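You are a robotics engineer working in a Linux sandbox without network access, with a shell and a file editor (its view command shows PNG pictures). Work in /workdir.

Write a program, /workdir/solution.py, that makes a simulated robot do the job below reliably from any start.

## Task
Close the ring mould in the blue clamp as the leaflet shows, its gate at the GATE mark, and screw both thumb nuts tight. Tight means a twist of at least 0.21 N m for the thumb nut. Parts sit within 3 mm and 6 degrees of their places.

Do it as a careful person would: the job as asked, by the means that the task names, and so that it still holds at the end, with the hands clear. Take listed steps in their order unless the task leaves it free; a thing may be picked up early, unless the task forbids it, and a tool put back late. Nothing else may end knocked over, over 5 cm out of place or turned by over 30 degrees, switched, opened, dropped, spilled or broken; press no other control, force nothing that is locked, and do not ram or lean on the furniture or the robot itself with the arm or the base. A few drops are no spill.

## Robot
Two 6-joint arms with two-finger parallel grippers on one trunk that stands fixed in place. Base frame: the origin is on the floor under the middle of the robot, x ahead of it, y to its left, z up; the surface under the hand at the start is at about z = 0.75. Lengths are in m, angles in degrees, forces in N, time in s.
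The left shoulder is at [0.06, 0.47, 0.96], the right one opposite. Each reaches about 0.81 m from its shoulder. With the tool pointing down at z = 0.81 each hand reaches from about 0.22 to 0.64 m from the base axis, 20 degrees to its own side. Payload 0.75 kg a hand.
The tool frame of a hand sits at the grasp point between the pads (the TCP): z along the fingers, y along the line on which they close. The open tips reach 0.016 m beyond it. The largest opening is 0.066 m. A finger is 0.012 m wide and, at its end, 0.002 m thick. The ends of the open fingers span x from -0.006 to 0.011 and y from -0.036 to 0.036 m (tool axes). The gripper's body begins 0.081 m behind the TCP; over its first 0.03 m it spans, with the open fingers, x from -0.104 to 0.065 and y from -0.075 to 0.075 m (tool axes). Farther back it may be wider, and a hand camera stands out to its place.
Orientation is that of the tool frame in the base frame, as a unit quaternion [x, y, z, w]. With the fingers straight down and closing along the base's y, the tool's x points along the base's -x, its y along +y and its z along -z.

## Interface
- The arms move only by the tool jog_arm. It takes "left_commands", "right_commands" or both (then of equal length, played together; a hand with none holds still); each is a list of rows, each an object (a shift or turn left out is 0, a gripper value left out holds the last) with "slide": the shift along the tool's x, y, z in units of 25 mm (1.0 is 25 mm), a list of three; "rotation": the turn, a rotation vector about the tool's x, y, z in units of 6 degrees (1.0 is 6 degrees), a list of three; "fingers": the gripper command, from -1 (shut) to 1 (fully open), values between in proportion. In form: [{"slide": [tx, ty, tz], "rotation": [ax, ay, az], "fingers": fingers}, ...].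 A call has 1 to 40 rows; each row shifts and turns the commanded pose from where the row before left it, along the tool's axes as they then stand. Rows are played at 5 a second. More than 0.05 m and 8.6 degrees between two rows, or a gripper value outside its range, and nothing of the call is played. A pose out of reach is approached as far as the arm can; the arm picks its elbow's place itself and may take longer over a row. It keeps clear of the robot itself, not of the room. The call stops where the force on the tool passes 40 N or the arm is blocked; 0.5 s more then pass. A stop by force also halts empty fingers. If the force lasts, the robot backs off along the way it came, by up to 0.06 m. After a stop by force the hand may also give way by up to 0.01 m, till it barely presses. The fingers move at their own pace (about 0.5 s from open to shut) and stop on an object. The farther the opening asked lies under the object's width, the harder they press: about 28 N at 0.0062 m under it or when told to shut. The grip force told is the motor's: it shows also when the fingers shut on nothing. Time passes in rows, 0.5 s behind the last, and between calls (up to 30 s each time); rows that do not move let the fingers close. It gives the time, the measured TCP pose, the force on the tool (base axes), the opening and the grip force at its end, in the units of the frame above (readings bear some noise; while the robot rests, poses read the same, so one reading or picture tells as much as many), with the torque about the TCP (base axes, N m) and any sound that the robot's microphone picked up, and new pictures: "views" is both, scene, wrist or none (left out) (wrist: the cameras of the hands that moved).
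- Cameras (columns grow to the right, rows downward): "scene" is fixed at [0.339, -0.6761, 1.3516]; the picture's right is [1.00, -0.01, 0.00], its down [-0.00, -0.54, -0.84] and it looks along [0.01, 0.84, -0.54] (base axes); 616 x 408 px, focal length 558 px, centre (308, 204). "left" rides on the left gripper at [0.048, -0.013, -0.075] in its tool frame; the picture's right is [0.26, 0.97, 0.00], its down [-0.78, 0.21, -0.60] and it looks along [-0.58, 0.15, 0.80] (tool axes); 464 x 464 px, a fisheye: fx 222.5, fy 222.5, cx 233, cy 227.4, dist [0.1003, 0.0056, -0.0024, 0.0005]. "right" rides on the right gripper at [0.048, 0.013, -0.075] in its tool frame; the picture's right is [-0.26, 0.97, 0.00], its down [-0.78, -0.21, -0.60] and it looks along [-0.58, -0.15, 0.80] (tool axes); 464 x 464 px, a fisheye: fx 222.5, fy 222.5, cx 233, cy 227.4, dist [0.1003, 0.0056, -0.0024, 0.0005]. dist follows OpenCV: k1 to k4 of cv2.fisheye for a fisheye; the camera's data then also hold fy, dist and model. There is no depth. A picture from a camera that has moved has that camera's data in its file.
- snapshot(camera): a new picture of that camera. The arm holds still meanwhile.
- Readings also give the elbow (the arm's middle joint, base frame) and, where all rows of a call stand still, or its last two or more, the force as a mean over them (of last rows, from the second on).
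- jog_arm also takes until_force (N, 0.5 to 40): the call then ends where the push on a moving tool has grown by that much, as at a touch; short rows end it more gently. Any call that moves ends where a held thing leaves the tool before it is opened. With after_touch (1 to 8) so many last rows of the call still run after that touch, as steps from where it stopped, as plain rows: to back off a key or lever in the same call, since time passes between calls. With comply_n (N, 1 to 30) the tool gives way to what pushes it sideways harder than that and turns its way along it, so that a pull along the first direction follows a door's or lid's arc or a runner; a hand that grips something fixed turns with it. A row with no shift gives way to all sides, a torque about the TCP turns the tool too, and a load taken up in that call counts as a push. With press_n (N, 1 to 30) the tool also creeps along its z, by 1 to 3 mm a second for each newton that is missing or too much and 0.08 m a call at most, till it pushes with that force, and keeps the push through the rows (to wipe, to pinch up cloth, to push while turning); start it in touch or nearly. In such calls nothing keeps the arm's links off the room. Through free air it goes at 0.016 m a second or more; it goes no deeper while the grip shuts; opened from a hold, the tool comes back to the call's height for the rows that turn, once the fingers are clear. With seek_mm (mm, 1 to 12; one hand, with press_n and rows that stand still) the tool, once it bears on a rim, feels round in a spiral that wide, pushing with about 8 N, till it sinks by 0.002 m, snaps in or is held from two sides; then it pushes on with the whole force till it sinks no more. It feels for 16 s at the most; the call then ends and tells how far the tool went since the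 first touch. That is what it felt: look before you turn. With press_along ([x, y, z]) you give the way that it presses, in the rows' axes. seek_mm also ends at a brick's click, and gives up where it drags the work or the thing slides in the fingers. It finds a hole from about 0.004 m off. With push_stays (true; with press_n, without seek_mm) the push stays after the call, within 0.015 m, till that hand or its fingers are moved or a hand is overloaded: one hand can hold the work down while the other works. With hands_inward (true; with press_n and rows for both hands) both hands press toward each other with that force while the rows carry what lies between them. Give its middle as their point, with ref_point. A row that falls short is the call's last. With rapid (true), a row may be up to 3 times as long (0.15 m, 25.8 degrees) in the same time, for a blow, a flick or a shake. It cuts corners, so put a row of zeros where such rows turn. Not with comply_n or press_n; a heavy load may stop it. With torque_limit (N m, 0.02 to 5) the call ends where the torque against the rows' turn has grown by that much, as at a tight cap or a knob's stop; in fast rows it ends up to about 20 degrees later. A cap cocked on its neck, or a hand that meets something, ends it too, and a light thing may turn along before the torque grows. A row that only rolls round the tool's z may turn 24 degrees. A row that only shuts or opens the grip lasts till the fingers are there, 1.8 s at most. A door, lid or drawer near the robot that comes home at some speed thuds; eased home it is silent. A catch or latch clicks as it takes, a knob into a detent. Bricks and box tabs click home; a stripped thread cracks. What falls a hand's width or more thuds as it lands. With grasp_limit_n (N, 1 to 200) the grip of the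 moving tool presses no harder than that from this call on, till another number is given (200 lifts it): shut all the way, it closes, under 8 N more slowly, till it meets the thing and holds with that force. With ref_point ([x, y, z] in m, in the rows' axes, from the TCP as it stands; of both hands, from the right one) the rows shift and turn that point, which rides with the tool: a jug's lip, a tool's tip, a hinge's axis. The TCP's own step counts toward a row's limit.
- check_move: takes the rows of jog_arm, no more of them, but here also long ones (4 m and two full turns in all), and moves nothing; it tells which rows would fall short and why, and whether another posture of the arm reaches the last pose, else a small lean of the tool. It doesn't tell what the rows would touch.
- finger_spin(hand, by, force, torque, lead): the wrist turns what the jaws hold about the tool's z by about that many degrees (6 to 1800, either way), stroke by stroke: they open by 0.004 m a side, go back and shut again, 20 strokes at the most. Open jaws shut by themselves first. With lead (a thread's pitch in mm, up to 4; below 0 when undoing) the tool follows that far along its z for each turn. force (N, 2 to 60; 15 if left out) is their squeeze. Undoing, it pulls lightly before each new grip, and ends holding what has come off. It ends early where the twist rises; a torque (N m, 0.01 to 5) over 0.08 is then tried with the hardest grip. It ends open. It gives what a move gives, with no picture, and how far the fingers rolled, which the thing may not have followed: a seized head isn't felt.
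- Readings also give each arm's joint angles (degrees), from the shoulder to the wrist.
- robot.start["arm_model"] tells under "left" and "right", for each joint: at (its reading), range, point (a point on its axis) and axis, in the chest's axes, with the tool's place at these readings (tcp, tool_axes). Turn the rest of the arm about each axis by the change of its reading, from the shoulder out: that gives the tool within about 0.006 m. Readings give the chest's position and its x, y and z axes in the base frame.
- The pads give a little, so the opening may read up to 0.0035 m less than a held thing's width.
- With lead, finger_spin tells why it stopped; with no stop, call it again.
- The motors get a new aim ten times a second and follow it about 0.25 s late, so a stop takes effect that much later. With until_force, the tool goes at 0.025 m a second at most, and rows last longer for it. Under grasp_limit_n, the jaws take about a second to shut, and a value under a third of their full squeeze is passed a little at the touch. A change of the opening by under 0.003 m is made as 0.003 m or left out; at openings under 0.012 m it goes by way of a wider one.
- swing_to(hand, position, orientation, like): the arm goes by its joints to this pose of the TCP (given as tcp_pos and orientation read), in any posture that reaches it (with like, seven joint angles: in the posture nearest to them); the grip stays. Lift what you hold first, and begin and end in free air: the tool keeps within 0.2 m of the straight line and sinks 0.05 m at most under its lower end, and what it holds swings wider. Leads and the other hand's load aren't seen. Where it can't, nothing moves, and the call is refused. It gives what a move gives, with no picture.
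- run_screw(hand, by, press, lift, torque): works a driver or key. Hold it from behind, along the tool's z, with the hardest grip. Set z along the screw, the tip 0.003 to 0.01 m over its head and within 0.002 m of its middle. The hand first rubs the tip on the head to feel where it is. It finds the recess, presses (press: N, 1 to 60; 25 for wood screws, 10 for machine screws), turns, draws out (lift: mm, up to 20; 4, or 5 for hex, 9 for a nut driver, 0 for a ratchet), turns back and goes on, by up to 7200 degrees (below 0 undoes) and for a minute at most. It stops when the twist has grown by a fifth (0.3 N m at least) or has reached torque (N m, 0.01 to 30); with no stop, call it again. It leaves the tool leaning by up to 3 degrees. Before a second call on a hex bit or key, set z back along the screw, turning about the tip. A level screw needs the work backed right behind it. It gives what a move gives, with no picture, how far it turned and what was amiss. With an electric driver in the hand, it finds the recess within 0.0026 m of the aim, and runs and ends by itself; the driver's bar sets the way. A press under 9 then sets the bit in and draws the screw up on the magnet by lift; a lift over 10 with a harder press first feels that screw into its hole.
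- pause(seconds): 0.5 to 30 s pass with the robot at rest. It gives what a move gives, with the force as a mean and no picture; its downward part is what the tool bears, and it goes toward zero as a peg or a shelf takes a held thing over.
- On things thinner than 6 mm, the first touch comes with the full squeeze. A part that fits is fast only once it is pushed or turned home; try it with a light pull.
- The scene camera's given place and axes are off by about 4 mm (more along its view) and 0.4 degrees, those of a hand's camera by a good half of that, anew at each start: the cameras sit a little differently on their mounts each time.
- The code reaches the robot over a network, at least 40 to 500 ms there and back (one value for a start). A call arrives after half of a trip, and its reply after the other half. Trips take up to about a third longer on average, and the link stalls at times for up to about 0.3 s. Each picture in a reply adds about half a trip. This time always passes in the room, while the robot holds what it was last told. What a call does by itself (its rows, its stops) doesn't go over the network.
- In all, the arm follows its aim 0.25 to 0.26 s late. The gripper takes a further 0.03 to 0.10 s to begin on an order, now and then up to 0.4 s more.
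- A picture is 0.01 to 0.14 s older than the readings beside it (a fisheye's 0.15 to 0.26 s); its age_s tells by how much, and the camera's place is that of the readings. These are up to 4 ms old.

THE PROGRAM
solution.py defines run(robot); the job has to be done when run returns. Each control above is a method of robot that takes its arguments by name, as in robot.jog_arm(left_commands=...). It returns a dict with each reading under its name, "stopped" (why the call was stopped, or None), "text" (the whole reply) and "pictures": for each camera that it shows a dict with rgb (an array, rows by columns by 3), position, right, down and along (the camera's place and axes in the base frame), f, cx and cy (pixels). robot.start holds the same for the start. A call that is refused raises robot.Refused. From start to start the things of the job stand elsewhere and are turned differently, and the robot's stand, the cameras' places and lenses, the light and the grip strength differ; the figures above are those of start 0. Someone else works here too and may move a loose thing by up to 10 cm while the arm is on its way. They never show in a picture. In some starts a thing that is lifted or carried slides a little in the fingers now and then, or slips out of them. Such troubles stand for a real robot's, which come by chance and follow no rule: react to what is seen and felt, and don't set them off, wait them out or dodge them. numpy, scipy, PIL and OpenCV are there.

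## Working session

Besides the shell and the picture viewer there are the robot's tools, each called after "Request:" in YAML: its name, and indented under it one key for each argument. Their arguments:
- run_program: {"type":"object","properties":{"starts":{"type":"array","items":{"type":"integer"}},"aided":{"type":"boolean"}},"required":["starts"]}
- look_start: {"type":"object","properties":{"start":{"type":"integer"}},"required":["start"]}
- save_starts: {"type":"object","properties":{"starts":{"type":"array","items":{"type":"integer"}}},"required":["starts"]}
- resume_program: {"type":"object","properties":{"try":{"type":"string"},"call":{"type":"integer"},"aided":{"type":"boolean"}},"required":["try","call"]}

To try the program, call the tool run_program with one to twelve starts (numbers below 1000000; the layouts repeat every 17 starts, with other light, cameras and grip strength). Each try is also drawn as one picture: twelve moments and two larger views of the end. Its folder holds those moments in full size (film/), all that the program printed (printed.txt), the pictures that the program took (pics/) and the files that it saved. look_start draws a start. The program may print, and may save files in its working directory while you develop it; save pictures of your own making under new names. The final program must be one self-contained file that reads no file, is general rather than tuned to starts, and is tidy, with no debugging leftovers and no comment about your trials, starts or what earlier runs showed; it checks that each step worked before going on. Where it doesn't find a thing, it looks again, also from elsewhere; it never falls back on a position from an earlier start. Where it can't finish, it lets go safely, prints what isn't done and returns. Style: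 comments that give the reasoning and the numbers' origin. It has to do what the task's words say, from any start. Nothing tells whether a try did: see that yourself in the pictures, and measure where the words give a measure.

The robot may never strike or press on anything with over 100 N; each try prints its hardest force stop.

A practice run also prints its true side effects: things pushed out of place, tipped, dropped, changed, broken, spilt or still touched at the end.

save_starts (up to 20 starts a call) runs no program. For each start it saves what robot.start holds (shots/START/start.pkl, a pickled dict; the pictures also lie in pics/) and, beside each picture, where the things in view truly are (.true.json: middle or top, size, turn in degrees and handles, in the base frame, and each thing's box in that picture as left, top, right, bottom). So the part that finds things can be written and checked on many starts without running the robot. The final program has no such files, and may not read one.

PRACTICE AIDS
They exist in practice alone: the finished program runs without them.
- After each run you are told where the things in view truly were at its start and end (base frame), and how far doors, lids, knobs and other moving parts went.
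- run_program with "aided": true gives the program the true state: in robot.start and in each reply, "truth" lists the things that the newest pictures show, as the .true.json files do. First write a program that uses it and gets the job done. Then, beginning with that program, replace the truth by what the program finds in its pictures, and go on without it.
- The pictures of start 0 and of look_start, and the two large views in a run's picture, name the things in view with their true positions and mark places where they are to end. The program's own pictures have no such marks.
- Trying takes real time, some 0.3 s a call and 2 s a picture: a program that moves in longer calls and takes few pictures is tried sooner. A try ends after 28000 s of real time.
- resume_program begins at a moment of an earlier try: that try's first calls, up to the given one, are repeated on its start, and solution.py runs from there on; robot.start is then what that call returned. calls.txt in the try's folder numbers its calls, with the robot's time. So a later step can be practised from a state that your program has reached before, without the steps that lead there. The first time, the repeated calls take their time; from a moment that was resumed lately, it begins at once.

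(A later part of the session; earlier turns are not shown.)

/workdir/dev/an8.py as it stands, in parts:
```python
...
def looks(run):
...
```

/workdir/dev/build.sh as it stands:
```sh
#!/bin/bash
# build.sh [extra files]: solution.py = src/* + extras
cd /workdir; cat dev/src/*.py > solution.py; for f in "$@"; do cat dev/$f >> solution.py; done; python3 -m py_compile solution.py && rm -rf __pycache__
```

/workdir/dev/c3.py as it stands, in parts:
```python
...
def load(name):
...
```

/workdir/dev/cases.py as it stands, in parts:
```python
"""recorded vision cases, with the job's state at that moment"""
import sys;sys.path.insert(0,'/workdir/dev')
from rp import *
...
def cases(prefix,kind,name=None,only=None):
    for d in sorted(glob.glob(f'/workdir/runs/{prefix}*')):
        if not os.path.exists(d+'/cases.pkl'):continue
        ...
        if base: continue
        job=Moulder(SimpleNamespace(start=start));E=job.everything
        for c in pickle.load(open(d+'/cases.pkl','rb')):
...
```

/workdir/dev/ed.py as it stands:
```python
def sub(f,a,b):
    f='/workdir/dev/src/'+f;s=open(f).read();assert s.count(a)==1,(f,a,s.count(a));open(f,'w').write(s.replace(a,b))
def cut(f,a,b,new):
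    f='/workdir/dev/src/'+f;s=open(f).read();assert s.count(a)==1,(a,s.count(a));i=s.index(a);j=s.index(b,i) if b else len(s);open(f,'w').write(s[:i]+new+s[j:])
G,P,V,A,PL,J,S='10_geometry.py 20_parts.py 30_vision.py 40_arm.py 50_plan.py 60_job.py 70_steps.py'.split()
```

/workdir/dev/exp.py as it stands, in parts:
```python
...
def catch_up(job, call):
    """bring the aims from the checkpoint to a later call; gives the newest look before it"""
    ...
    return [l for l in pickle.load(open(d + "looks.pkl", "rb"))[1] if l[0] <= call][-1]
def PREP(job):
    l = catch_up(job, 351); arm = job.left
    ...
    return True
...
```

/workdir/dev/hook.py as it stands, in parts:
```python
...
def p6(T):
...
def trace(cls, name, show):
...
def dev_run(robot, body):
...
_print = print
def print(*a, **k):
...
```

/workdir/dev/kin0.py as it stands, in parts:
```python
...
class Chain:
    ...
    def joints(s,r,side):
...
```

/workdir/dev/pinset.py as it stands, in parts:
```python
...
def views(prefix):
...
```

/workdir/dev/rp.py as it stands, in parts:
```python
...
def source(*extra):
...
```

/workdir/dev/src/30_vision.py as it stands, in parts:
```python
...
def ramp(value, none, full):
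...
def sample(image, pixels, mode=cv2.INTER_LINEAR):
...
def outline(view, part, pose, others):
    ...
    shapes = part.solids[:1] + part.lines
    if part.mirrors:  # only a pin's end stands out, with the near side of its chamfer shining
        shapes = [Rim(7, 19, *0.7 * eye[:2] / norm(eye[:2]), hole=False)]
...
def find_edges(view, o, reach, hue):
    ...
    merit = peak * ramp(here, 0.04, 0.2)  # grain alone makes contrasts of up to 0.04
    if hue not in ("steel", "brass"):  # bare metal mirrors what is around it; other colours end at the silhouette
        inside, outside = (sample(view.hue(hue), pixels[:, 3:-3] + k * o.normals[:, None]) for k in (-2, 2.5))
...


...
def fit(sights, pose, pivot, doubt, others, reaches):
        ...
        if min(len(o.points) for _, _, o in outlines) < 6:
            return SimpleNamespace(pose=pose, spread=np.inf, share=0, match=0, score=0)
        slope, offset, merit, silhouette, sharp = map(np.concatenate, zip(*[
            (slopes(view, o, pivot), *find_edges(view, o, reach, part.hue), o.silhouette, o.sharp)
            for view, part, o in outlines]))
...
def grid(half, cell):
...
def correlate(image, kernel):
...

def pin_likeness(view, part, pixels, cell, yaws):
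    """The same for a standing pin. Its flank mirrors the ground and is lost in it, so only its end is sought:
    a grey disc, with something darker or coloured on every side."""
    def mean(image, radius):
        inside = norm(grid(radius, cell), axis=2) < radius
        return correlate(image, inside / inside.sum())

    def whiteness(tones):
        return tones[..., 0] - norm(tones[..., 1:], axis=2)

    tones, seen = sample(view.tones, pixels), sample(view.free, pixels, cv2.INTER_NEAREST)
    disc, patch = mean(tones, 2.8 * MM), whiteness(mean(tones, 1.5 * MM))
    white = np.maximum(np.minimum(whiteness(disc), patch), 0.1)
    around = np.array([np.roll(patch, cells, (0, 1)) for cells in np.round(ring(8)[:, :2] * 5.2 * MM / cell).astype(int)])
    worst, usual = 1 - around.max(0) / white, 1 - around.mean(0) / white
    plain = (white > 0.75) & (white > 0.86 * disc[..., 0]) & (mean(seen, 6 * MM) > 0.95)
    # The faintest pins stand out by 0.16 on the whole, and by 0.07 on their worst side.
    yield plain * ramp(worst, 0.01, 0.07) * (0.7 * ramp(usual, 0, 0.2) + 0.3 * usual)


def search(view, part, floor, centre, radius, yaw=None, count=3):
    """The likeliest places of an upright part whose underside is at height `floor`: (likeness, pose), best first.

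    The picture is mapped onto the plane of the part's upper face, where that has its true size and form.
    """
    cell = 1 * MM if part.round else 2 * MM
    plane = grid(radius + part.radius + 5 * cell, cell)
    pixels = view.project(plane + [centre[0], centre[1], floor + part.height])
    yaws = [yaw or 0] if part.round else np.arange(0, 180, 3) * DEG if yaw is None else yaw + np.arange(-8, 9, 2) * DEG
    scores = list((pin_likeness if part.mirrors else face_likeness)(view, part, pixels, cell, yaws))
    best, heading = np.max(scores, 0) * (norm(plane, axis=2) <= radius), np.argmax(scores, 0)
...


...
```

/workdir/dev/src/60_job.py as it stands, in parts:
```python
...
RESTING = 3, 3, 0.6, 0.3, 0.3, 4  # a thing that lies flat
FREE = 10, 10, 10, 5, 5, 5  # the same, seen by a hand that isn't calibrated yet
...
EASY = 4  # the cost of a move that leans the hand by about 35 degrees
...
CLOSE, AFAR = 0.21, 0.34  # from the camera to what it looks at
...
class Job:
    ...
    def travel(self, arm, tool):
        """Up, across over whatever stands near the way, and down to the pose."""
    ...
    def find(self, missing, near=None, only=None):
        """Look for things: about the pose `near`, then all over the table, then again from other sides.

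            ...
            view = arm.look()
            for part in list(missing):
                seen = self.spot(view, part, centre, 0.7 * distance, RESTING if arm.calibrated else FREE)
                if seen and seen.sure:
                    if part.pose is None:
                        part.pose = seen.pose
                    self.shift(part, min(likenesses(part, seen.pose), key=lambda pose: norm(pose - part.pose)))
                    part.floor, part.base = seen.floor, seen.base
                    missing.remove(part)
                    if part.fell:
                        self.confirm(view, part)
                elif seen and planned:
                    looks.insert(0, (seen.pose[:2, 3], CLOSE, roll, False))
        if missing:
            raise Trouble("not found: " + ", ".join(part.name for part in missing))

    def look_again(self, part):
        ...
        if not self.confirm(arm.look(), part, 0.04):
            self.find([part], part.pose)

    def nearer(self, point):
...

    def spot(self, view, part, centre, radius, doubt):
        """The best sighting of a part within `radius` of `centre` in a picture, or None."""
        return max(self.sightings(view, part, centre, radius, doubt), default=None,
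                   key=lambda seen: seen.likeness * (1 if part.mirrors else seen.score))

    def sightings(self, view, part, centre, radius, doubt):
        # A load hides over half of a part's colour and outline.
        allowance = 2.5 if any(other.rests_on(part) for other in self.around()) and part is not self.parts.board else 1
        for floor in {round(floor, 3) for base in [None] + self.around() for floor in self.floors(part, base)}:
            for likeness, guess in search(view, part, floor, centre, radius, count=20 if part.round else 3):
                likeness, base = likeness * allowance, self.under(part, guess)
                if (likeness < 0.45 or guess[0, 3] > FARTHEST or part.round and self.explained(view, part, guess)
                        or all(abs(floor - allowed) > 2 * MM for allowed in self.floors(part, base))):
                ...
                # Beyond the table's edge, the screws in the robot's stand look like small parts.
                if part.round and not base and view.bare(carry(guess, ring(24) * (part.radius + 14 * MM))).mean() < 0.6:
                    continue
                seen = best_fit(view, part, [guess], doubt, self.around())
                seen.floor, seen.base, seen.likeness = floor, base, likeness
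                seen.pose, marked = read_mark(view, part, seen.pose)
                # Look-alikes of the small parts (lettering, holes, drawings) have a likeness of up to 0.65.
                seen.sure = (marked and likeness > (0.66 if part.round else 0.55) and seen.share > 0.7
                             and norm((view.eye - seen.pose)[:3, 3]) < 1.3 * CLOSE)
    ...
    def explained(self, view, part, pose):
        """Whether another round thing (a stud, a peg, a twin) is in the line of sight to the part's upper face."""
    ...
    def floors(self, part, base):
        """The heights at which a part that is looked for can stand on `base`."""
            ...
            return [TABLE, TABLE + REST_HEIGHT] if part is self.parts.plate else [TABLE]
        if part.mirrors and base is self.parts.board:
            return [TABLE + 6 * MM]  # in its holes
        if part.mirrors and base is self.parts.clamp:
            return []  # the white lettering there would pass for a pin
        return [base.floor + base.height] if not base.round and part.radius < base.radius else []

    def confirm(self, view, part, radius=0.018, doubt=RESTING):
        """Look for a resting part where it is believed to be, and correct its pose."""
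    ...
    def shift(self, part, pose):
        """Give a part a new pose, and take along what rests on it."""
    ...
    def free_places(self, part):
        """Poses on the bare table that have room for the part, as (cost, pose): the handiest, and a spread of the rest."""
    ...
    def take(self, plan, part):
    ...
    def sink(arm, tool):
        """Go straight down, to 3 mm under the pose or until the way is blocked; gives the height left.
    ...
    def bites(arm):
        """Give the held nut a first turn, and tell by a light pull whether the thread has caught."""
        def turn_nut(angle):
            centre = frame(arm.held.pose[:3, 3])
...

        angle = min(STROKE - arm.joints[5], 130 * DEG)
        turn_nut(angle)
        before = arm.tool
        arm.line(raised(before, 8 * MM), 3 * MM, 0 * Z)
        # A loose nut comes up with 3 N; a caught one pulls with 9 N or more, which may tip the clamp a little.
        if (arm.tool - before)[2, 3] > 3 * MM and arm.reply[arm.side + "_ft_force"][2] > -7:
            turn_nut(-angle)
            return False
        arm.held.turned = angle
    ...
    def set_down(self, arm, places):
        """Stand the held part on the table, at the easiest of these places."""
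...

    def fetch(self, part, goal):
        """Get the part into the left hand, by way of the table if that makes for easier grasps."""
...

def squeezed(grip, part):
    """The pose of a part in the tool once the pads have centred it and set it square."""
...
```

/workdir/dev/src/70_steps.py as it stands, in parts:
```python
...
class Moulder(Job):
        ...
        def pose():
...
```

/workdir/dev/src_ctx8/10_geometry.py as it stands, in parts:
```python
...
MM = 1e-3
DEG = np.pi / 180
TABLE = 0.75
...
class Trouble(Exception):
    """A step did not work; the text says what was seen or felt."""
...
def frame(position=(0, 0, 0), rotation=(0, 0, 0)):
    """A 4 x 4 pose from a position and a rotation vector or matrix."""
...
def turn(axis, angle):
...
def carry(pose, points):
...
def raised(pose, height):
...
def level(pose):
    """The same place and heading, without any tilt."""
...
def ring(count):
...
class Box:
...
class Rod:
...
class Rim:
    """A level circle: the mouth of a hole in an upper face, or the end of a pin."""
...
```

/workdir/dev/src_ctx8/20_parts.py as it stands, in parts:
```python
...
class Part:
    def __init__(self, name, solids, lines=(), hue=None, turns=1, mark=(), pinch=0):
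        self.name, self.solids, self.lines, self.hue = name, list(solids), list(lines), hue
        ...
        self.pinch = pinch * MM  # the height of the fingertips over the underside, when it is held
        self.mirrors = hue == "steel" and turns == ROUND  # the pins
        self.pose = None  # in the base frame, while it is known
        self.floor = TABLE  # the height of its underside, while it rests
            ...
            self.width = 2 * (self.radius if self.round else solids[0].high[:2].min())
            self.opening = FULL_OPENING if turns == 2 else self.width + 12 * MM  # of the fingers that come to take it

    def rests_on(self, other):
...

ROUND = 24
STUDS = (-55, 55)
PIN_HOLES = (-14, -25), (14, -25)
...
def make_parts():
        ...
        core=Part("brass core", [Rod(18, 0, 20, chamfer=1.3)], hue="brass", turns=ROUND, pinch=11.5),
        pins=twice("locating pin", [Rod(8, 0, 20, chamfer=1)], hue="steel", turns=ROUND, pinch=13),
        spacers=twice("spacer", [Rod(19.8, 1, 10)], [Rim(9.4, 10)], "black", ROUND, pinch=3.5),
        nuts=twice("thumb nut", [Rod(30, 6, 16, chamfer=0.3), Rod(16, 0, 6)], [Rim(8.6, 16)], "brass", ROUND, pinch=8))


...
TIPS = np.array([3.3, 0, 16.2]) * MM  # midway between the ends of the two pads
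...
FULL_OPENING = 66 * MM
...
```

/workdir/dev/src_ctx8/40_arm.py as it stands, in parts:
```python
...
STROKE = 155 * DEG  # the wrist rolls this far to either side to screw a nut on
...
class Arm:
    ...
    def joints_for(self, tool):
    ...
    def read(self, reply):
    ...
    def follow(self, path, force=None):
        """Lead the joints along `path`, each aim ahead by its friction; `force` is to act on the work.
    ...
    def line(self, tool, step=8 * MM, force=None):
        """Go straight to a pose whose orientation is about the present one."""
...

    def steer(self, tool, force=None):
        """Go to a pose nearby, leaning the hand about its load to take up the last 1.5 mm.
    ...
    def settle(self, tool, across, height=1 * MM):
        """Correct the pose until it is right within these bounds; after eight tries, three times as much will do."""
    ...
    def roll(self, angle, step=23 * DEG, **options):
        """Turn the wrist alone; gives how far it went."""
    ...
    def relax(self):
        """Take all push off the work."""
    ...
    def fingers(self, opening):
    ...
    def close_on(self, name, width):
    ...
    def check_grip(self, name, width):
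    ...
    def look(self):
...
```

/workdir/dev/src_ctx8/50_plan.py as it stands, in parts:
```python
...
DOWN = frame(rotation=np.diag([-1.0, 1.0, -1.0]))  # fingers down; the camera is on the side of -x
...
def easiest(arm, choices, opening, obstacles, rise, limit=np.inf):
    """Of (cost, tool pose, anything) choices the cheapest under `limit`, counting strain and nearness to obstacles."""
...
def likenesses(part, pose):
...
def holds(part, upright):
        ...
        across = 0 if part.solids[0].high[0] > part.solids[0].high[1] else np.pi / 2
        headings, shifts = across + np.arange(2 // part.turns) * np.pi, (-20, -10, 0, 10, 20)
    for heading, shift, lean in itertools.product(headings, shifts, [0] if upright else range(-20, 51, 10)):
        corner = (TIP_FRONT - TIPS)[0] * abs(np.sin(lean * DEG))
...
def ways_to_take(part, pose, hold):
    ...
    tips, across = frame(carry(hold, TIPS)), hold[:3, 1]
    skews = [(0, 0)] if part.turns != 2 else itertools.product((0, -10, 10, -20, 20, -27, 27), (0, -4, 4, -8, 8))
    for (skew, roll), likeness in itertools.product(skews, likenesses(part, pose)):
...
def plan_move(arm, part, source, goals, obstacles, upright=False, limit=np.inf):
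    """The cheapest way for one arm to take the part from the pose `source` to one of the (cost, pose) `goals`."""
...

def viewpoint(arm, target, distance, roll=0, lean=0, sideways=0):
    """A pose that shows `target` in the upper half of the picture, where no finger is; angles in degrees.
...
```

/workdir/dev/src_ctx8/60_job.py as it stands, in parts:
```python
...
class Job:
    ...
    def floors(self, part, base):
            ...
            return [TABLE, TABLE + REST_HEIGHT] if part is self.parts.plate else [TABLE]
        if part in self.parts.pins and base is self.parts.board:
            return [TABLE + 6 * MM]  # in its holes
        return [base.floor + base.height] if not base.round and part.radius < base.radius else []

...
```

View /workdir/pics/m.png

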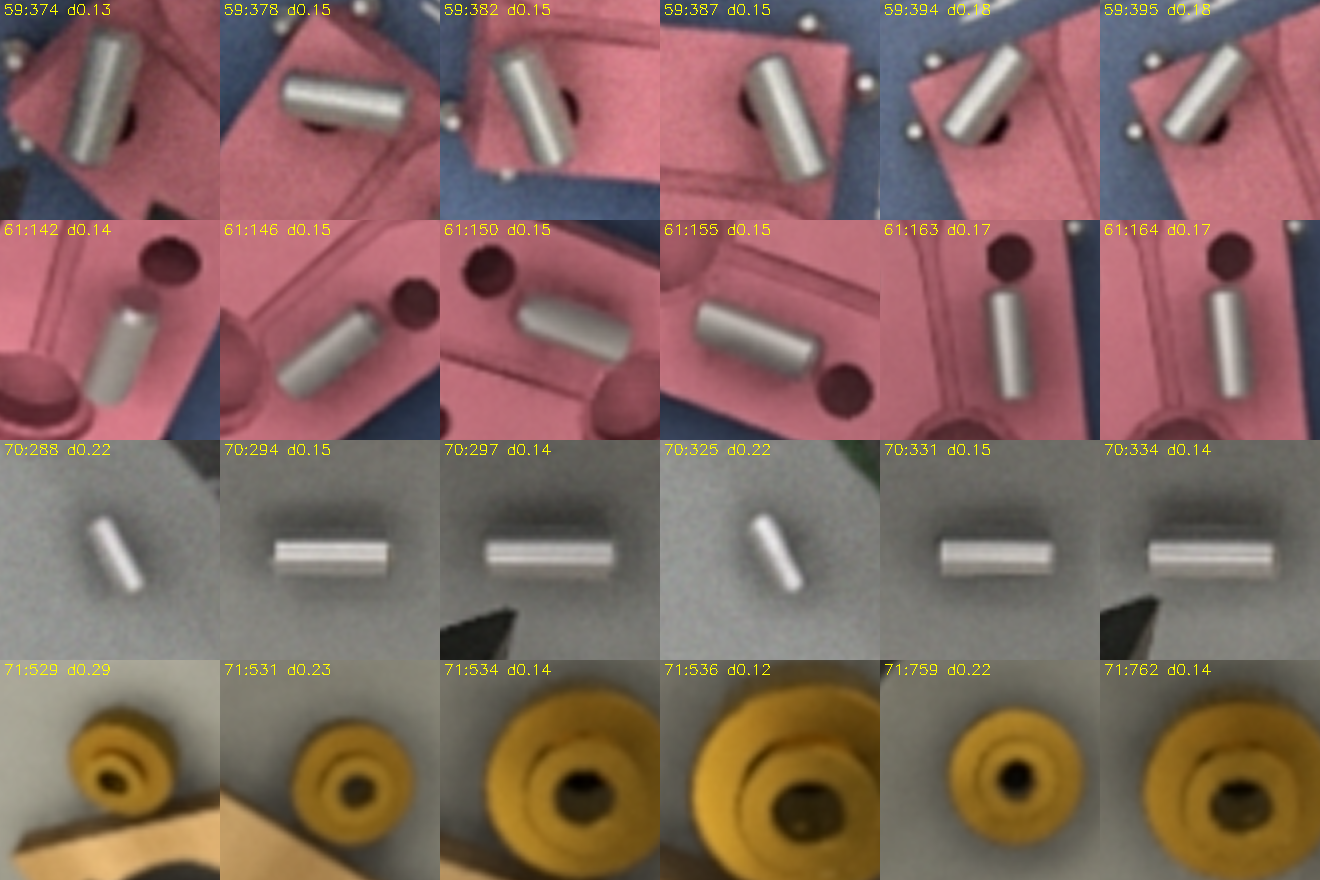

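```bash
cd /workdir/dev; rm -rf src_ctx8; cp -r src src_ctx8; cat > /tmp/p.py <<'E'
import sys;sys.path.insert(0,'/workdir/dev')
from ed import *
# ---- parts
sub(P,'hue=None, turns=1, mark=(), pinch=0):','hue=None, turns=1, mark=(), pinch=0, toppled=None):')
sub(P,'''        self.mirrors = hue == "steel" and turns == ROUND  # the pins
''','''        self.mirrors = hue == "chrome"  # the pins
        self.toppled = toppled  # the same thing as it lies when it has fallen over, with a pose of its own
''')
sub(P,'''            self.opening = FULL_OPENING if turns == 2 else self.width + 12 * MM  # of the fingers that come to take it
''','''            self.long = self.radius > 0.05  # of the parts that are taken, only the plate
            self.opening = FULL_OPENING if self.long else self.width + 12 * MM  # of the fingers that come to take it
''')
sub(P,'''ROUND = 24
''','''class Toppled(Part):
    def __init__(self, *args, centres, **more):
        super().__init__(*args, **more)
        self.centres = np.array(centres) * MM  # the height of its middle as it lies, and after each quarter turn


ROUND = 24
''')
sub(P,'''    return SimpleNamespace(
        clamp=Part("clamp", [Box(140, 110, 2, 14)] + [Rod(8, 14, 76, x) for x in STUDS] + pegs, hue="blue",
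''','''    lettering = [Rod(10, 2, 14, x, -48.5) for x in (-8, 0, 8)]  # stand-ins, so that the white GATE isn't taken for a pin
    lying_pin = Toppled("lying pin", [Box(19, 7, 0, 7)], hue="chrome", turns=2, pinch=1, centres=(4, 10))
    upturned_nut = Toppled("upturned nut", [Rod(30, 0, 10, chamfer=0.3), Rod(16, 10, 16)], [Rim(16, 16), Rim(8.6, 16)],
                           "brass", ROUND, pinch=2, centres=(5, 15, 11))
    return SimpleNamespace(
        lying_pin=lying_pin, upturned_nut=upturned_nut,
        clamp=Part("clamp", [Box(140, 110, 2, 14)] + [Rod(8, 14, 76, x) for x in STUDS] + pegs + lettering, hue="blue",
''')
sub(P,'hue="steel", turns=ROUND, pinch=13),','hue="chrome", turns=ROUND, pinch=13, toppled=lying_pin),')
sub(P,'''[Rim(8.6, 16)], "brass", ROUND, pinch=8))''','''[Rim(8.6, 16)], "brass", ROUND,
                   pinch=8, toppled=upturned_nut))''')
# ---- vision
sub(V,'    if part.mirrors:  # only a pin','    if part.mirrors and part.round:  # only a pin')
sub(V,'''    if hue not in ("steel", "brass"):''','''    if hue not in ("steel", "chrome", "brass"):''')
cut(V,'def pin_likeness(','def search(','''def pin_likeness(view, part, pixels, cell, yaws):
    """The same for a pin, which mirrors the ground and is partly lost in it. A standing one shows its end as a grey disc,
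    a lying one its upper side as a grey bar; both have something darker or coloured on every side."""
    def mean(image, radius):
        inside = norm(grid(radius, cell), axis=2) < radius
        return correlate(image, inside / inside.sum())

    def whiteness(tones):
        return tones[..., 0] - norm(tones[..., 1:], axis=2)

    def at(image, spots, yaw):
        offsets = np.round(carry(turn(Z, yaw), spots)[:, 1::-1] / cell).astype(int)
        return np.array([np.roll(image, -offset, (0, 1)) for offset in offsets])

    tones, seen = sample(view.tones, pixels), sample(view.free, pixels, cv2.INTER_NEAREST)
    disc, patch = mean(tones, 2.8 * MM), whiteness(mean(tones, 1.5 * MM))
    grey = np.minimum(whiteness(disc), patch)
    grey *= (grey > 0.75) & (grey > 0.86 * disc[..., 0]) & (mean(seen, 6 * MM) > 0.95)
    longer = 0 if part.round else 8.5 * MM
    for yaw in yaws:
        white = at(grey, np.outer(np.linspace(-0.7, 0.7, 5), longer * X), yaw).min(0) + 1e-6
        around = at(patch, ring(8) * (5.2 * MM + longer * X), yaw)
        worst, usual = 1 - around.max(0) / white, 1 - around.mean(0) / white
        # The faintest pins stand out by 0.16 on the whole, and by 0.07 on their worst side.
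        yield (white > 0.5) * ramp(worst, 0.01, 0.07) * (0.7 * ramp(usual, 0, 0.2) + 0.3 * usual)


''')
sub(V,'''    cell = 1 * MM if part.round else 2 * MM
''','''    cell = 1 * MM if part.radius < 0.02 else 2 * MM
''')
sub(V,'''    yaws = [yaw or 0] if part.round else np.arange(0, 180, 3) * DEG if yaw is None else yaw + np.arange(-8, 9, 2) * DEG
''','''    yaws = np.arange(0, 180, 9 if part.mirrors else 3) * DEG if yaw is None else yaw + np.arange(-8, 9, 2) * DEG
    if part.round:
        yaws = [yaw or 0]
''')
# ---- arm
sub(A,'''    def steer(self, tool, force=None):''','''    def orbit(self, pivot, axis, angle, force=None):
        """Carry the hand round an axis of the pose `pivot`; gives the pose that it should end at."""
        poses = [pivot @ turn(axis, share * angle) @ inv(pivot) @ self.tool for share in np.linspace(0, 1, 20)[1:]]
        self.follow([self.joints_for(pose) for pose in poses], force)
        return poses[-1]

    def steer(self, tool, force=None):''')
# ---- plan
sub(PL,'''        headings, shifts = across + np.arange(2 // part.turns) * np.pi, (-20, -10, 0, 10, 20)
''','''        headings, shifts = across + np.arange(2 // part.turns) * np.pi, [0] if part.mirrors else (-20, -10, 0, 10, 20)
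''')
sub(PL,'''    skews = [(0, 0)] if part.turns != 2 else itertools.product((0, -10, 10, -20, 20, -27, 27), (0, -4, 4, -8, 8))''',
'''    skews = itertools.product((0, -10, 10, -20, 20, -27, 27), (0, -4, 4, -8, 8)) if part.long else [(0, 0)]''')
sub(PL,'''def viewpoint(''','''def tipping_hold(part, lean=-40):
    """The tool's pose in a toppled part, which is taken at a lean of -40 degrees and stood up at 50.

    Leaning farther either way, the hand's body would meet the table.
    """
    return frame(part.centres[0] * Z) @ turn(Y, -lean * DEG) @ DOWN @ frame(2 * MM * Z - TIPS)


def plan_tipping(arms, part, source, obstacles, limit=np.inf):
    """The arm and heading that are best for giving a part at the pose `source` a quarter turn on the table."""
    best = SimpleNamespace(cost=limit, arm=None)
    for arm, heading in itertools.product(arms, likenesses(part, source) if source[2, 3] < TABLE + 4 * MM else []):
        arc = [raised(heading @ tipping_hold(part, lean), 6 * MM) for lean in range(-40, 51, 10)]
        if min(map(arm.reserve, arc)) > 0 and np.ptp([arm.joints_for(tool)[5] for tool in arc]) < np.pi:
            cost = sum(easiest(arm, [(0, tool, None)], part.opening, obstacles, 0.03)[0] for tool in arc[::3]) / 2
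            if cost < best.cost:
                best = SimpleNamespace(cost=cost, arm=arm, source=heading)
    return best


def viewpoint(''')
# ---- job
cut(J,'''            for part in list(missing):
''','''        if missing:
''','''            for part in list(missing):
                seen = self.spot(view, part, centre, 0.7 * distance, RESTING if arm.calibrated else FREE)
                if seen and seen.sure:
                    missing.remove(part)
                    part = seen.part
                    if part.pose is None:
                        part.pose = seen.pose
                    self.shift(part, min(likenesses(part, seen.pose), key=lambda pose: norm(pose - part.pose)))
                    part.floor, part.base = seen.floor, seen.base
                    if part.fell:
                        self.confirm(view, part)
                elif seen and planned:
                    looks.insert(0, (seen.pose[:2, 3], CLOSE, roll, False))
''')
cut(J,'    def spot(','    def sightings(','''    def spot(self, view, part, centre, radius, doubt):
        """The best sighting of a part within `radius` of `centre` in a picture, or None."""
        def rank(seen):  # the end of a lying pin may pass for a standing one, but not the other way round
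            return seen.likeness * (seen.score if not part.mirrors else 1 if seen.part.round else 1.4)

        forms = [part, part.toppled] if part.fell and part.toppled else [part]
        return max((seen for form in forms for seen in self.sightings(view, form, centre, radius, doubt)), default=None, key=rank)

''')
sub(J,'''        for floor in {round(floor, 3) for base in [None] + self.around() for floor in self.floors(part, base)}:
            for likeness, guess in search(view, part, floor, centre, radius, count=20 if part.round else 3):
''','''        small = part.radius < 0.02
        for floor in {round(floor, 3) for base in [None] + self.around() for floor in self.floors(part, base)}:
            for likeness, guess in search(view, part, floor, centre, radius, count=20 if small else 3):
''')
sub(J,'or part.round and self.explained(','or small and self.explained(')
sub(J,'if part.round and not base and view.bare','if small and not base and view.bare')
sub(J,'seen.floor, seen.base, seen.likeness = floor, base, likeness','seen.part, seen.floor, seen.base, seen.likeness = part, floor, base, likeness')
sub(J,'(0.66 if part.round else 0.55)','(0.66 if small else 0.55)')
sub(J,'''        if part.mirrors and base is self.parts.board:
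            return [TABLE + 6 * MM]  # in its holes
        if part.mirrors and base is self.parts.clamp:
            return []  # the white lettering there would pass for a pin
''','''        if part in self.parts.pins and base is self.parts.board:
            return [TABLE + 6 * MM]  # in its holes
''')
cut(J,'''        def turn_nut(angle):''','''        before = arm.tool
''','''        angle = min(STROKE - arm.joints[5], 130 * DEG)
        arm.orbit(frame(arm.held.pose[:3, 3]), Z, -angle, -1 * Z)
''')
sub(J,'''            turn_nut(-angle)
''','''            arm.orbit(frame(arm.held.pose[:3, 3]), Z, angle, -1 * Z)
''')
cut(J,'    def fetch(','def squeezed(','''    def prepare(self, part, planner):
        """The plan that planner(pose, limit) makes for a part, which is first moved on the table if that makes it easier."""
        plan = planner(part.pose, np.inf)
        if plan.cost > EASY:
            limit = plan.cost - 1
            places = [(cost + planner(place, limit).cost, place) for cost, place in self.free_places(part)]
            first = min((plan_move(arm, part, part.pose, places, self.around(part), limit=limit)
                         for arm in (self.right, self.left)), key=lambda plan: plan.cost)
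            if first.arm:
                self.take(first, part)
                self.set_down(first.arm, [(0, first.goal)])
                plan = planner(part.pose, np.inf)
        if not plan.arm:
            raise Trouble(f"there is no way to take the {part.name} as it has to be")
        return plan

    def fetch(self, part, goal):
        """Get the part into the left hand, held so that it can be brought to the pose `goal`."""
        def planner(source, limit):
            return plan_move(self.left, part, source, [(0, goal)], self.around(part), part in self.parts.nuts, limit)

        self.take(self.prepare(part, planner), part)

    def recover(self, part):
        """Find a part that has been lost, and stand it up if it has toppled."""
        near = None
        for form in filter(None, (part, part.toppled)):
            near = near if form.pose is None else form.pose
            form.pose = None
        part.fell |= part.round  # a small thing may also fall over as it is let go
        self.find([part], near)
        if part.pose is None:
            self.stand_up(part.toppled)
            part.pose, part.floor, part.base, part.toppled.pose = part.toppled.pose, TABLE, None, None

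    def stand_up(self, part):
        """Give a toppled part one or two quarter turns; in between, a nut stands on its rim between the open pads."""
        plan = self.prepare(part, lambda source, limit: plan_tipping((self.left, self.right), part, source, self.around(part), limit))
        arm, part.pose = plan.arm, plan.source
        self.travel(arm, raised(part.pose @ tipping_hold(part), 0.03))
        arm.fingers(part.opening)
        if not self.confirm(arm.look(), part):
            raise Trouble(f"the {part.name} isn't where it was seen")
        part.pose = level(part.pose)
        tool = part.pose @ tipping_hold(part)
        arm.settle(raised(tool, 6 * MM), 1.5 * MM, 2 * MM)
        for number, (before, after) in enumerate(zip(part.centres, part.centres[1:])):
            if number:
                tool = arm.orbit(raised(part.pose, before), Y, np.pi / 2)
                arm.settle(tool, 1.5 * MM, 2 * MM)
            self.sink(arm, tool)
            arm.close_on(part.name, part.width)
            low = arm.tool[2, 3]
            arm.line(raised(arm.tool, 0.025), step=4 * MM)
            lift = arm.tool[2, 3] - low
            tool = raised(arm.orbit(raised(part.pose, before + lift), Y, -np.pi / 2), after - before - lift)
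            arm.check_grip(part.name, part.width)
            arm.settle(raised(tool, 8 * MM), 2 * MM, 2 * MM)
            self.sink(arm, tool)
            arm.relax()
            arm.fingers(part.opening)
        arm.line(raised(arm.tool, 0.035), step=4 * MM)


''')
sub(S,'''            self.find([part], part.pose)
''','''            self.recover(part)
''')
E
python3 /tmp/p.py && cat > f1.py <<'E'
"""toppled forms: spot on recorded views. f1.py pos|neg"""
from cases import *
import time
def run(prefix,name,cond,limit):
    k=0
    for c in cases(prefix,'spot',name):
        if c.arm.calibrated is None: continue
        job,part=c.job,c.part;centre,radius=c.args[:2]
        if job.parts.clamp.pose is None or job.parts.board.pose is None or not cond(c): continue
        part.pose=None;t0=time.time();out=[]
        for form in part,part.toppled:
            ss=list(job.sightings(c.view,form,centre,radius,RESTING));s=max(ss,default=None,key=lambda s:s.likeness*(1 if form.mirrors else s.score))
            if s:
                t=min(c.truth,key=lambda t:norm(t['centre'][:2]-s.pose[:2,3])) if c.truth else None
                out.append(f"{'S' if s.sure else '-'} l{s.likeness:.2f} s{s.score:.2f} "+(f"d{norm(t['centre'][:2]-s.pose[:2,3])/MM:.0f} t{t['tilt']}" if t else 'none'))
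            else: out.append('--')
        print(c.run,c.n,f'r{radius:.2f}',' | '.join(out),f'{time.time()-t0:.1f}s');k+=1
        if k>=limit:break
if __name__=='__main__':
    for r in '047_start59','047_start61','048_start70': run(r,'locating',lambda c:any(t['tilt']>60 for t in c.truth),7)
    run('048_start71','thumb',lambda c:any(t['tilt']>60 for t in c.truth),7)
E
sed -i "s|job=Moulder(SimpleNamespace(start=start));E=job.everything|job=Moulder(SimpleNamespace(start=start));E=job.everything if d.split('/')[-1]>'049' else job.everything[2:]|" cases.py; python3 f1.py
```

```text
59 410 r0.15 S l0.86 s0.64 d8 t90 | S l0.90 s0.63 d3 t90 1.1s
59 444 r0.15 S l0.87 s0.66 d8 t90 | S l0.90 s0.58 d5 t90 1.1s
59 481 r0.15 S l0.86 s0.64 d9 t90 | S l0.90 s0.53 d5 t90 1.0s
59 514 r0.15 S l0.85 s0.58 d8 t90 | S l0.90 s0.51 d5 t90 1.0s
59 549 r0.15 S l0.83 s0.51 d8 t90 | S l0.90 s0.59 d3 t90 1.0s
59 587 r0.15 S l0.86 s0.62 d9 t90 | S l0.90 s0.61 d4 t90 1.2s
61 179 r0.15 -- | S l0.91 s0.64 d3 t90 1.1s
61 212 r0.15 -- | S l0.89 s0.63 d3 t90 1.1s
61 245 r0.15 S l0.83 s0.40 d7 t90 | S l0.89 s0.54 d3 t90 1.1s
61 278 r0.15 S l0.68 s0.51 d4 t90 | S l0.89 s0.66 d3 t90 1.1s
61 312 r0.15 -- | S l0.89 s0.60 d4 t90 1.2s
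61 348 r0.15 -- | S l0.88 s0.53 d3 t90 1.2s
61 381 r0.15 - l0.64 s0.55 d1 t90 | S l0.89 s0.64 d4 t90 1.1s
70 288 r0.15 S l0.79 s0.30 d2 t90 | S l0.81 s0.41 d3 t90 1.1s
70 325 r0.15 S l0.80 s0.50 d6 t90 | S l0.81 s0.37 d3 t90 1.1s
71 531 r0.15 S l0.94 s0.69 d4 t180 | S l0.95 s0.75 d6 t180 1.3s
71 759 r0.15 S l0.94 s0.69 d5 t180 | S l0.96 s0.83 d5 t180 1.3s
```

```bash
cd /workdir/dev; cat > f2.py <<'E'
from cases import *
R={'thumb':[],'locating':[]}
for name in R:
  seen=set()
  for prefix in '046','047','048':
    for c in cases(prefix,'spot',name):
        job,part=c.job,c.part;centre,radius=c.args[:2]
        if any(t['tilt']>20 for t in c.truth) or not c.result or not c.result[0]: continue
        if (c.run,c.n,job.everything.index(part)) in seen or sum(k[0]==c.run for k in seen)>3: continue
        seen.add((c.run,c.n,job.everything.index(part)));part.pose=None;out=[]
        for form in part,part.toppled:
            key=lambda s:s.likeness*(s.score if not form.mirrors else 1 if form.round else 1.4)
            s=max(job.sightings(c.view,form,centre,radius,RESTING),default=None,key=key);out+=[key(s),s.sure,s.likeness] if s else [0,0,0]
            if s and form is part.toppled and out[3]>out[0]-.03: print(name,c.run,c.n,np.round(out,2),s.pose[:3,3],min((norm(t['centre'][:2]-s.pose[:2,3]).round(3),t['name']) for t in c.all))
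        R[name].append(out)
  A=np.array(R[name],float);print(name,len(A),'margin',np.percentile(A[:,0]-A[:,3],[0,5,25,50]),'toppled likeness',np.percentile(A[:,5],[50,75,95,100]))
E
time python3 f2.py
```

```text
thumb 71 margin [0.12 0.2  0.25 0.27] toppled likeness [0.84 0.86 0.88 0.97]
locating 70 margin [0.   0.84 0.9  0.9 ] toppled likeness [0.   0.   0.   0.45]
real	1m49.931s
user	1m49.451s
sys	0m1.658s
```

```bash
cd /workdir/dev; sed -i "s|E=job.everything if d.split('/')\[-1\]>'049' else job.everything\[2:\]|E=job.everything|" cases.py; cat > /tmp/p.py <<'E'
import sys;sys.path.insert(0,'/workdir/dev')
from ed import *
sub(P,'''        lying_pin=lying_pin, upturned_nut=upturned_nut,
''','')
sub(P,'''toppled=upturned_nut))''','''toppled=upturned_nut),
        toppled=[lying_pin, upturned_nut])''')
s=open('/workdir/dev/exp.py').read()
i=s.index('def PREP')
s=s[:i]+'''# (run, checkpoint, call, last step, part that was lost and about where)
RESUMES = [("047_start59", 3, 387, 4, ("pins", 1)), ("047_start61", 2, 155, 3, ("pins", 0)), ("048_start70", 3, 303, 4, ("pins", 1)),
           ("048_start71", 11, 516, 12, ("nuts", 1))]
def PREP(job):
    catch_up(job, RESUME[2])
    if len(RESUME) > 4 and RESUME[4]:
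        part = getattr(job.parts, RESUME[4][0])[RESUME[4][1]]; part.base = None
        part.pose = frame([*job.left.tool[:2, 3], TABLE])
    return True
RESUME = None
LAST = 99
def run(robot):
    global RESUME, LAST
    if robot.start["t"] > 1:
        def gap(r):
            d = f"/workdir/runs/{r[0]}/"; reply = pickle.load(open(d + "rec.pkl", "rb"))[1][r[2] - 1][2]
            return abs(reply["t"] - robot.start["t"]) / 100 + norm(np.subtract(reply["left_tcp_pos"], robot.start["left_tcp_pos"]))
        RESUME = min(RESUMES, key=gap); LAST = RESUME[3]; _print(RESUME)
    dev_run(robot, body)
trace(Job, "stand_up", lambda r, job, part: (part.name, p6(part.pose)))
'''
open('/workdir/dev/exp.py','w').write(s)
E
python3 /tmp/p.py; ./build.sh hook.py exp.py
```

```text
(no output)
```

Request:
resume_program:
  try: "047_start61"
  call: 155
  aided: true

```text
start 61: the program ran to its end; ended at 884 s after 323 calls; force stops 0; side effects: none; picture: runs/049_start61/film.png
truly, at the start (base frame, m): mould clamp middle [0.458, 0.099, 0.788], turned -108.0 degrees; pink mould half middle [0.456, 0.261, 0.758], turned -128.0 degrees; brass core middle [0.441, -0.161, 0.772], turned -102.0 degrees; yellow mould half middle [0.624, 0.118, 0.758], turned -98.0 degrees; pressure plate middle [0.627, -0.076, 0.766], turned -78.0 degrees; locating pin middle [0.454, -0.082, 0.766], turned -102.0 degrees; spacer middle [0.493, -0.1, 0.767], turned -102.0 degrees; locating pin middle [0.446, -0.121, 0.766], turned -102.0 degrees; spacer middle [0.481, -0.159, 0.767], turned -102.0 degrees; thumb nut middle [0.538, -0.109, 0.77], turned -102.0 degrees; thumb nut middle [0.526, -0.168, 0.77], turned -102.0 degrees; fittings board middle [0.49, -0.13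, 0.756], turned -102.0 degrees; plate rest middle [0.627, -0.076, 0.756], turned -78.0 degrees
truly, at the end (base frame, m): mould clamp middle [0.458, 0.099, 0.788], turned -108.0 degrees; pink mould half middle [0.458, 0.1, 0.772], turned -108.0 degrees; brass core middle [0.441, -0.161, 0.772], turned -101.0 degrees; yellow mould half middle [0.624, 0.118, 0.758], turned -98.0 degrees; pressure plate middle [0.627, -0.076, 0.766], turned -78.0 degrees; locating pin middle [0.439, 0.121, 0.781], turned -51.0 degrees; spacer middle [0.493, -0.101, 0.767], turned -101.0 degrees; locating pin middle [0.446, -0.122, 0.766], turned -101.0 degrees; spacer middle [0.481, -0.159, 0.767], turned -101.0 degrees; thumb nut middle [0.537, -0.109, 0.77], turned -101.0 degrees; thumb nut middle [0.526, -0.168, 0.77], turned -101.0 degrees; ring case middle [0.455, 0.485, 0.769], turned -94.0 degrees; ring case middle [0.455, 0.565, 0.769], turned -87.0 degrees; ring case middle [0.54, 0.485, 0.769], turned -89.0 degrees; fittings board middle [0.49, -0.131, 0.756], turned -101.0 degrees; pad middle [0.54, 0.525, 0.753], turned -90.0 degrees
('047_start61', 2, 155, 3, ('pins', 0))
```

```bash
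cd /workdir; grep -v " line \|fit clamp\|fit pink\|fit search\|fit locating\|fit fitt" runs/049_start61/dev.log | cut -c1-150 | head -50; python3 dev/tr4.py 049_start61 232 275 "locating" | cut -c1-90
```

```text
[155] ===== 3 putting in a locating pin t=310
[157] fingers 23.8 -> 23.7
[160] fingers 35.6 -> 35.5
[175] seated locating pin False
[178]   fit lying pin share 1.00 match 0.62 score 0.37 [ 1.2  -2.16 -0.02  0.01 -0.01  7.99]
[178] spot locating pin True like 0.89 share 1.00 match 0.62 score 0.37 [453.6  117.84 779.98   0.01   0.01 169.99]
[182] take lying pin left cost 5.9 lean 10 [-39.49  65.61  42.38  -6.13  81.35 -29.3 ]
[185] fingers 19.0 -> 18.9
[186]   fit lying pin share 1.00 match 0.58 score 0.46 [ 0.67  0.82 -0.    0.   -0.    0.08]
[188] settle True [-0.67 -1.28  2.09]
[189] PRINT Trouble: the lying pin isn't where it was seen
[191] fingers 28.9 -> 28.8
[194] fingers 45.5 -> 45.4
[210] seated locating pin False
[213]   fit lying pin share 1.00 match 0.57 score 0.41 [-1.01  2.6  -0.   -0.    0.    6.66]
[213] spot locating pin True like 0.91 share 1.00 match 0.57 score 0.41 [452.9  113.03 780.    -0.    -0.   159.66]
[217] take lying pin left cost 7.8 lean 10 [-40.59  67.15  39.35  -4.63  83.49 -20.54]
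[220] fingers 19.0 -> 18.9
[221]   fit lying pin share 1.00 match 0.55 score 0.37 [ 0.89 -0.41  0.    0.   -0.    0.5 ]
[222] settle True [ 0.14  0.84 -1.  ]
[223] PRINT Trouble: the lying pin isn't where it was seen
[225] fingers 28.9 -> 28.8
[228] fingers 55.4 -> 55.4
[244] seated locating pin False
[247]   fit lying pin share 1.00 match 0.96 score 0.53 [ 0.47 -0.27 -0.05  0.01  0.    6.59]
[247] spot locating pin True like 0.90 share 1.00 match 0.96 score 0.53 [453.55 115.74 779.95  -0.     0.01 159.59]
[251] take lying pin left cost 7.7 lean 10 [-40.34  66.8   40.05  -4.58  83.16 -20.21]
[254] fingers 19.0 -> 18.9
[255]   fit lying pin share 1.00 match 0.66 score 0.45 [ 0.65 -0.33  0.    0.   -0.    0.45]
[257] settle True [0.1  0.46 0.15]
[258] PRINT Trouble: the lying pin isn't where it was seen
[260] fingers 28.9 -> 28.8
[278] seated locating pin False
[281]   fit lying pin share 1.00 match 0.75 score 0.46 [-0.22  1.35 -0.01  0.   -0.   -2.06]
[281] spot locating pin True like 0.91 share 1.00 match 0.75 score 0.46 [453.04 114.41 779.99   0.     0.   150.94]
[285] take lying pin left cost 7.3 lean 10 [-41.07  67.41  38.82  -3.24  84.14 -12.61]
[288] fingers 19.0 -> 18.9
[289]   fit lying pin share 1.00 match 0.55 score 0.37 [ 0.72 -0.37 -0.   -0.   -0.    0.83]
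[290] settle True [-0.21 -0.28 -0.53]
[291] PRINT Trouble: the lying pin isn't where it was seen
[293] fingers 28.9 -> 28.8
[311] seated locating pin False
[314]   fit lying pin share 1.00 match 0.68 score 0.47 [-0.59  0.81 -0.05 -0.    0.   -2.42]
[314] spot locating pin True like 0.91 share 1.00 match 0.68 score 0.47 [452.7  114.74 779.95  -0.    -0.   150.58]
[318] take lying pin left cost 6.3 lean 10 [-41.09  67.29  39.06  -3.18  84.03 -12.28]
[321] fingers 19.0 -> 18.9
[322]   fit lying pin share 1.00 match 0.61 score 0.39 [ 0.53  0.27 -0.   -0.   -0.    0.88]
[323] settle True [ 0.39  0.16 -0.57]
[324] PRINT Trouble: the lying pin isn't where it was seen
[326] fingers 28.9 -> 28.8
232l1 479,83,880 o29 F5,-4,1 w1 d -28,31,-96 z784 y-109 t90 
233l13 449,147,862 o29 F5,-4,-2 w56 d 2,-33,-78 z784 y-109 t90 
234l2 451,146,853 o29 F-3,2,1 w57 d 0,-32,-69 z784 y-109 t90 
235l1 452,146,852 o29 F-4,3,1 w57 d -1,-32,-68 z784 y-109 t90 
236l2 451,148,861 o29 F-1,1,-2 w57 d 0,-34,-77 z784 y-109 t90 
237l28 417,108,864 o29 F-3,1,0 w-55 d 34,7,-80 z784 y-109 t90 
238l2 416,107,853 o29 F1,0,2 w-55 d 35,7,-69 z784 y-109 t90 
239l1 416,106,853 o29 F0,0,1 w-55 d 35,8,-69 z784 y-109 t90 
240l2 415,108,863 o29 F0,0,-3 w-55 d 36,7,-79 z784 y-109 t90 
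241l40 430,165,862 o29 F4,-4,-1 w113 d 21,-51,-78 z784 y-109 t90 
242l3 431,165,862 o29 F3,-3,-1 w115 d 20,-51,-78 z784 y-109 t90 
243l2 431,166,845 o29 F-1,1,1 w116 d 20,-53,-61 z784 y-109 t90 
244l1 430,167,844 o29 F0,1,1 w116 d 21,-53,-60 z784 y-109 t90 
245l3 431,168,862 o29 F-1,1,-2 w117 d 20,-54,-78 z784 y-109 t90 
246l28 470,98,901 o29 F-6,6,-1 w1 d -19,16,-117 z784 y-109 t90 
247l1 470,98,901 o29 F-6,6,-1 w1 d -19,16,-117 z784 y-109 t90 
248l8 356,39,1013 o29 F6,-8,1 w1 d 95,75,-229 z784 y-109 t90 
249l1 356,39,1013 o29 F5,-8,2 w1 d 95,75,-229 z784 y-109 t90 
250l11 359,50,1010 o29 F-1,2,-1 w49 d 92,64,-226 z784 y-109 t90 
251l1 359,50,1010 o29 F0,1,-1 w49 d 92,64,-226 z784 y-109 t90 
252l9 457,112,860 o29 F-7,6,0 w21 d -6,2,-76 z784 y-109 t90 
253l2 457,112,848 o29 F1,-2,1 w20 d -6,2,-64 z784 y-109 t90 
254l2 457,112,847 o19 F-2,0,2 w20 d -6,2,-63 z784 y-109 t90 
255l1 457,112,847 o19 F0,0,1 w20 d -6,2,-63 z784 y-109 t90 
256l5 458,111,812 o19 F0,-2,2 w20 d -7,3,-28 z784 y-109 t90 
257l2 456,112,811 o19 F3,-2,1 w20 d -6,2,-27 z784 y-109 t90 
258l1 456,112,811 o19 F3,-2,1 w20 d -5,2,-27 z784 y-109 t90 
259l1 456,112,811 o19 F0,1,-1 w20 d -5,2,-27 z784 y-109 t90 
260l2 456,113,811 o29 F-5,4,1 w20 d -5,1,-27 z784 y-109 t90 
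261l7 455,114,862 o29 F0,1,-2 w20 d -4,0,-78 z784 y-109 t90 
262r1 298,-358,954 o55 F0,0,-1 w24 d 148,236,-188 z766 y-101 t0 
263l2 455,114,866 o29 F-2,2,-2 w20 d -4,0,-82 z784 y-109 t90 
264l6 477,84,877 o29 F3,-1,-1 w1 d -26,30,-93 z784 y-109 t90 
265l1 477,84,877 o29 F3,-3,0 w1 d -26,30,-93 z784 y-109 t90 
266l1 477,84,878 o29 F4,-3,-2 w1 d -26,30,-94 z784 y-109 t90 
267l13 451,145,864 o29 F5,-4,-1 w56 d 0,-31,-80 z784 y-109 t90 
268l2 453,145,853 o29 F-1,0,2 w57 d -2,-31,-69 z784 y-109 t90 
269l1 453,146,853 o29 F-1,0,1 w57 d -2,-32,-69 z784 y-109 t90 
270l2 452,147,863 o29 F0,0,-2 w57 d -1,-33,-79 z784 y-109 t90 
271l28 419,109,864 o29 F0,0,0 w-55 d 32,5,-80 z784 y-109 t90 
272l2 418,105,855 o29 F1,0,2 w-55 d 33,9,-71 z784 y-109 t90 
273l1 418,105,855 o29 F1,0,1 w-55 d 33,9,-71 z784 y-109 t90 
274l2 417,106,863 o29 F-1,0,-2 w-55 d 34,8,-79 z784 y-109 t90 
275l40 431,163,862 o29 F4,-3,-2 w114 d 20,-49,-78 z784 y-109 t90 
```

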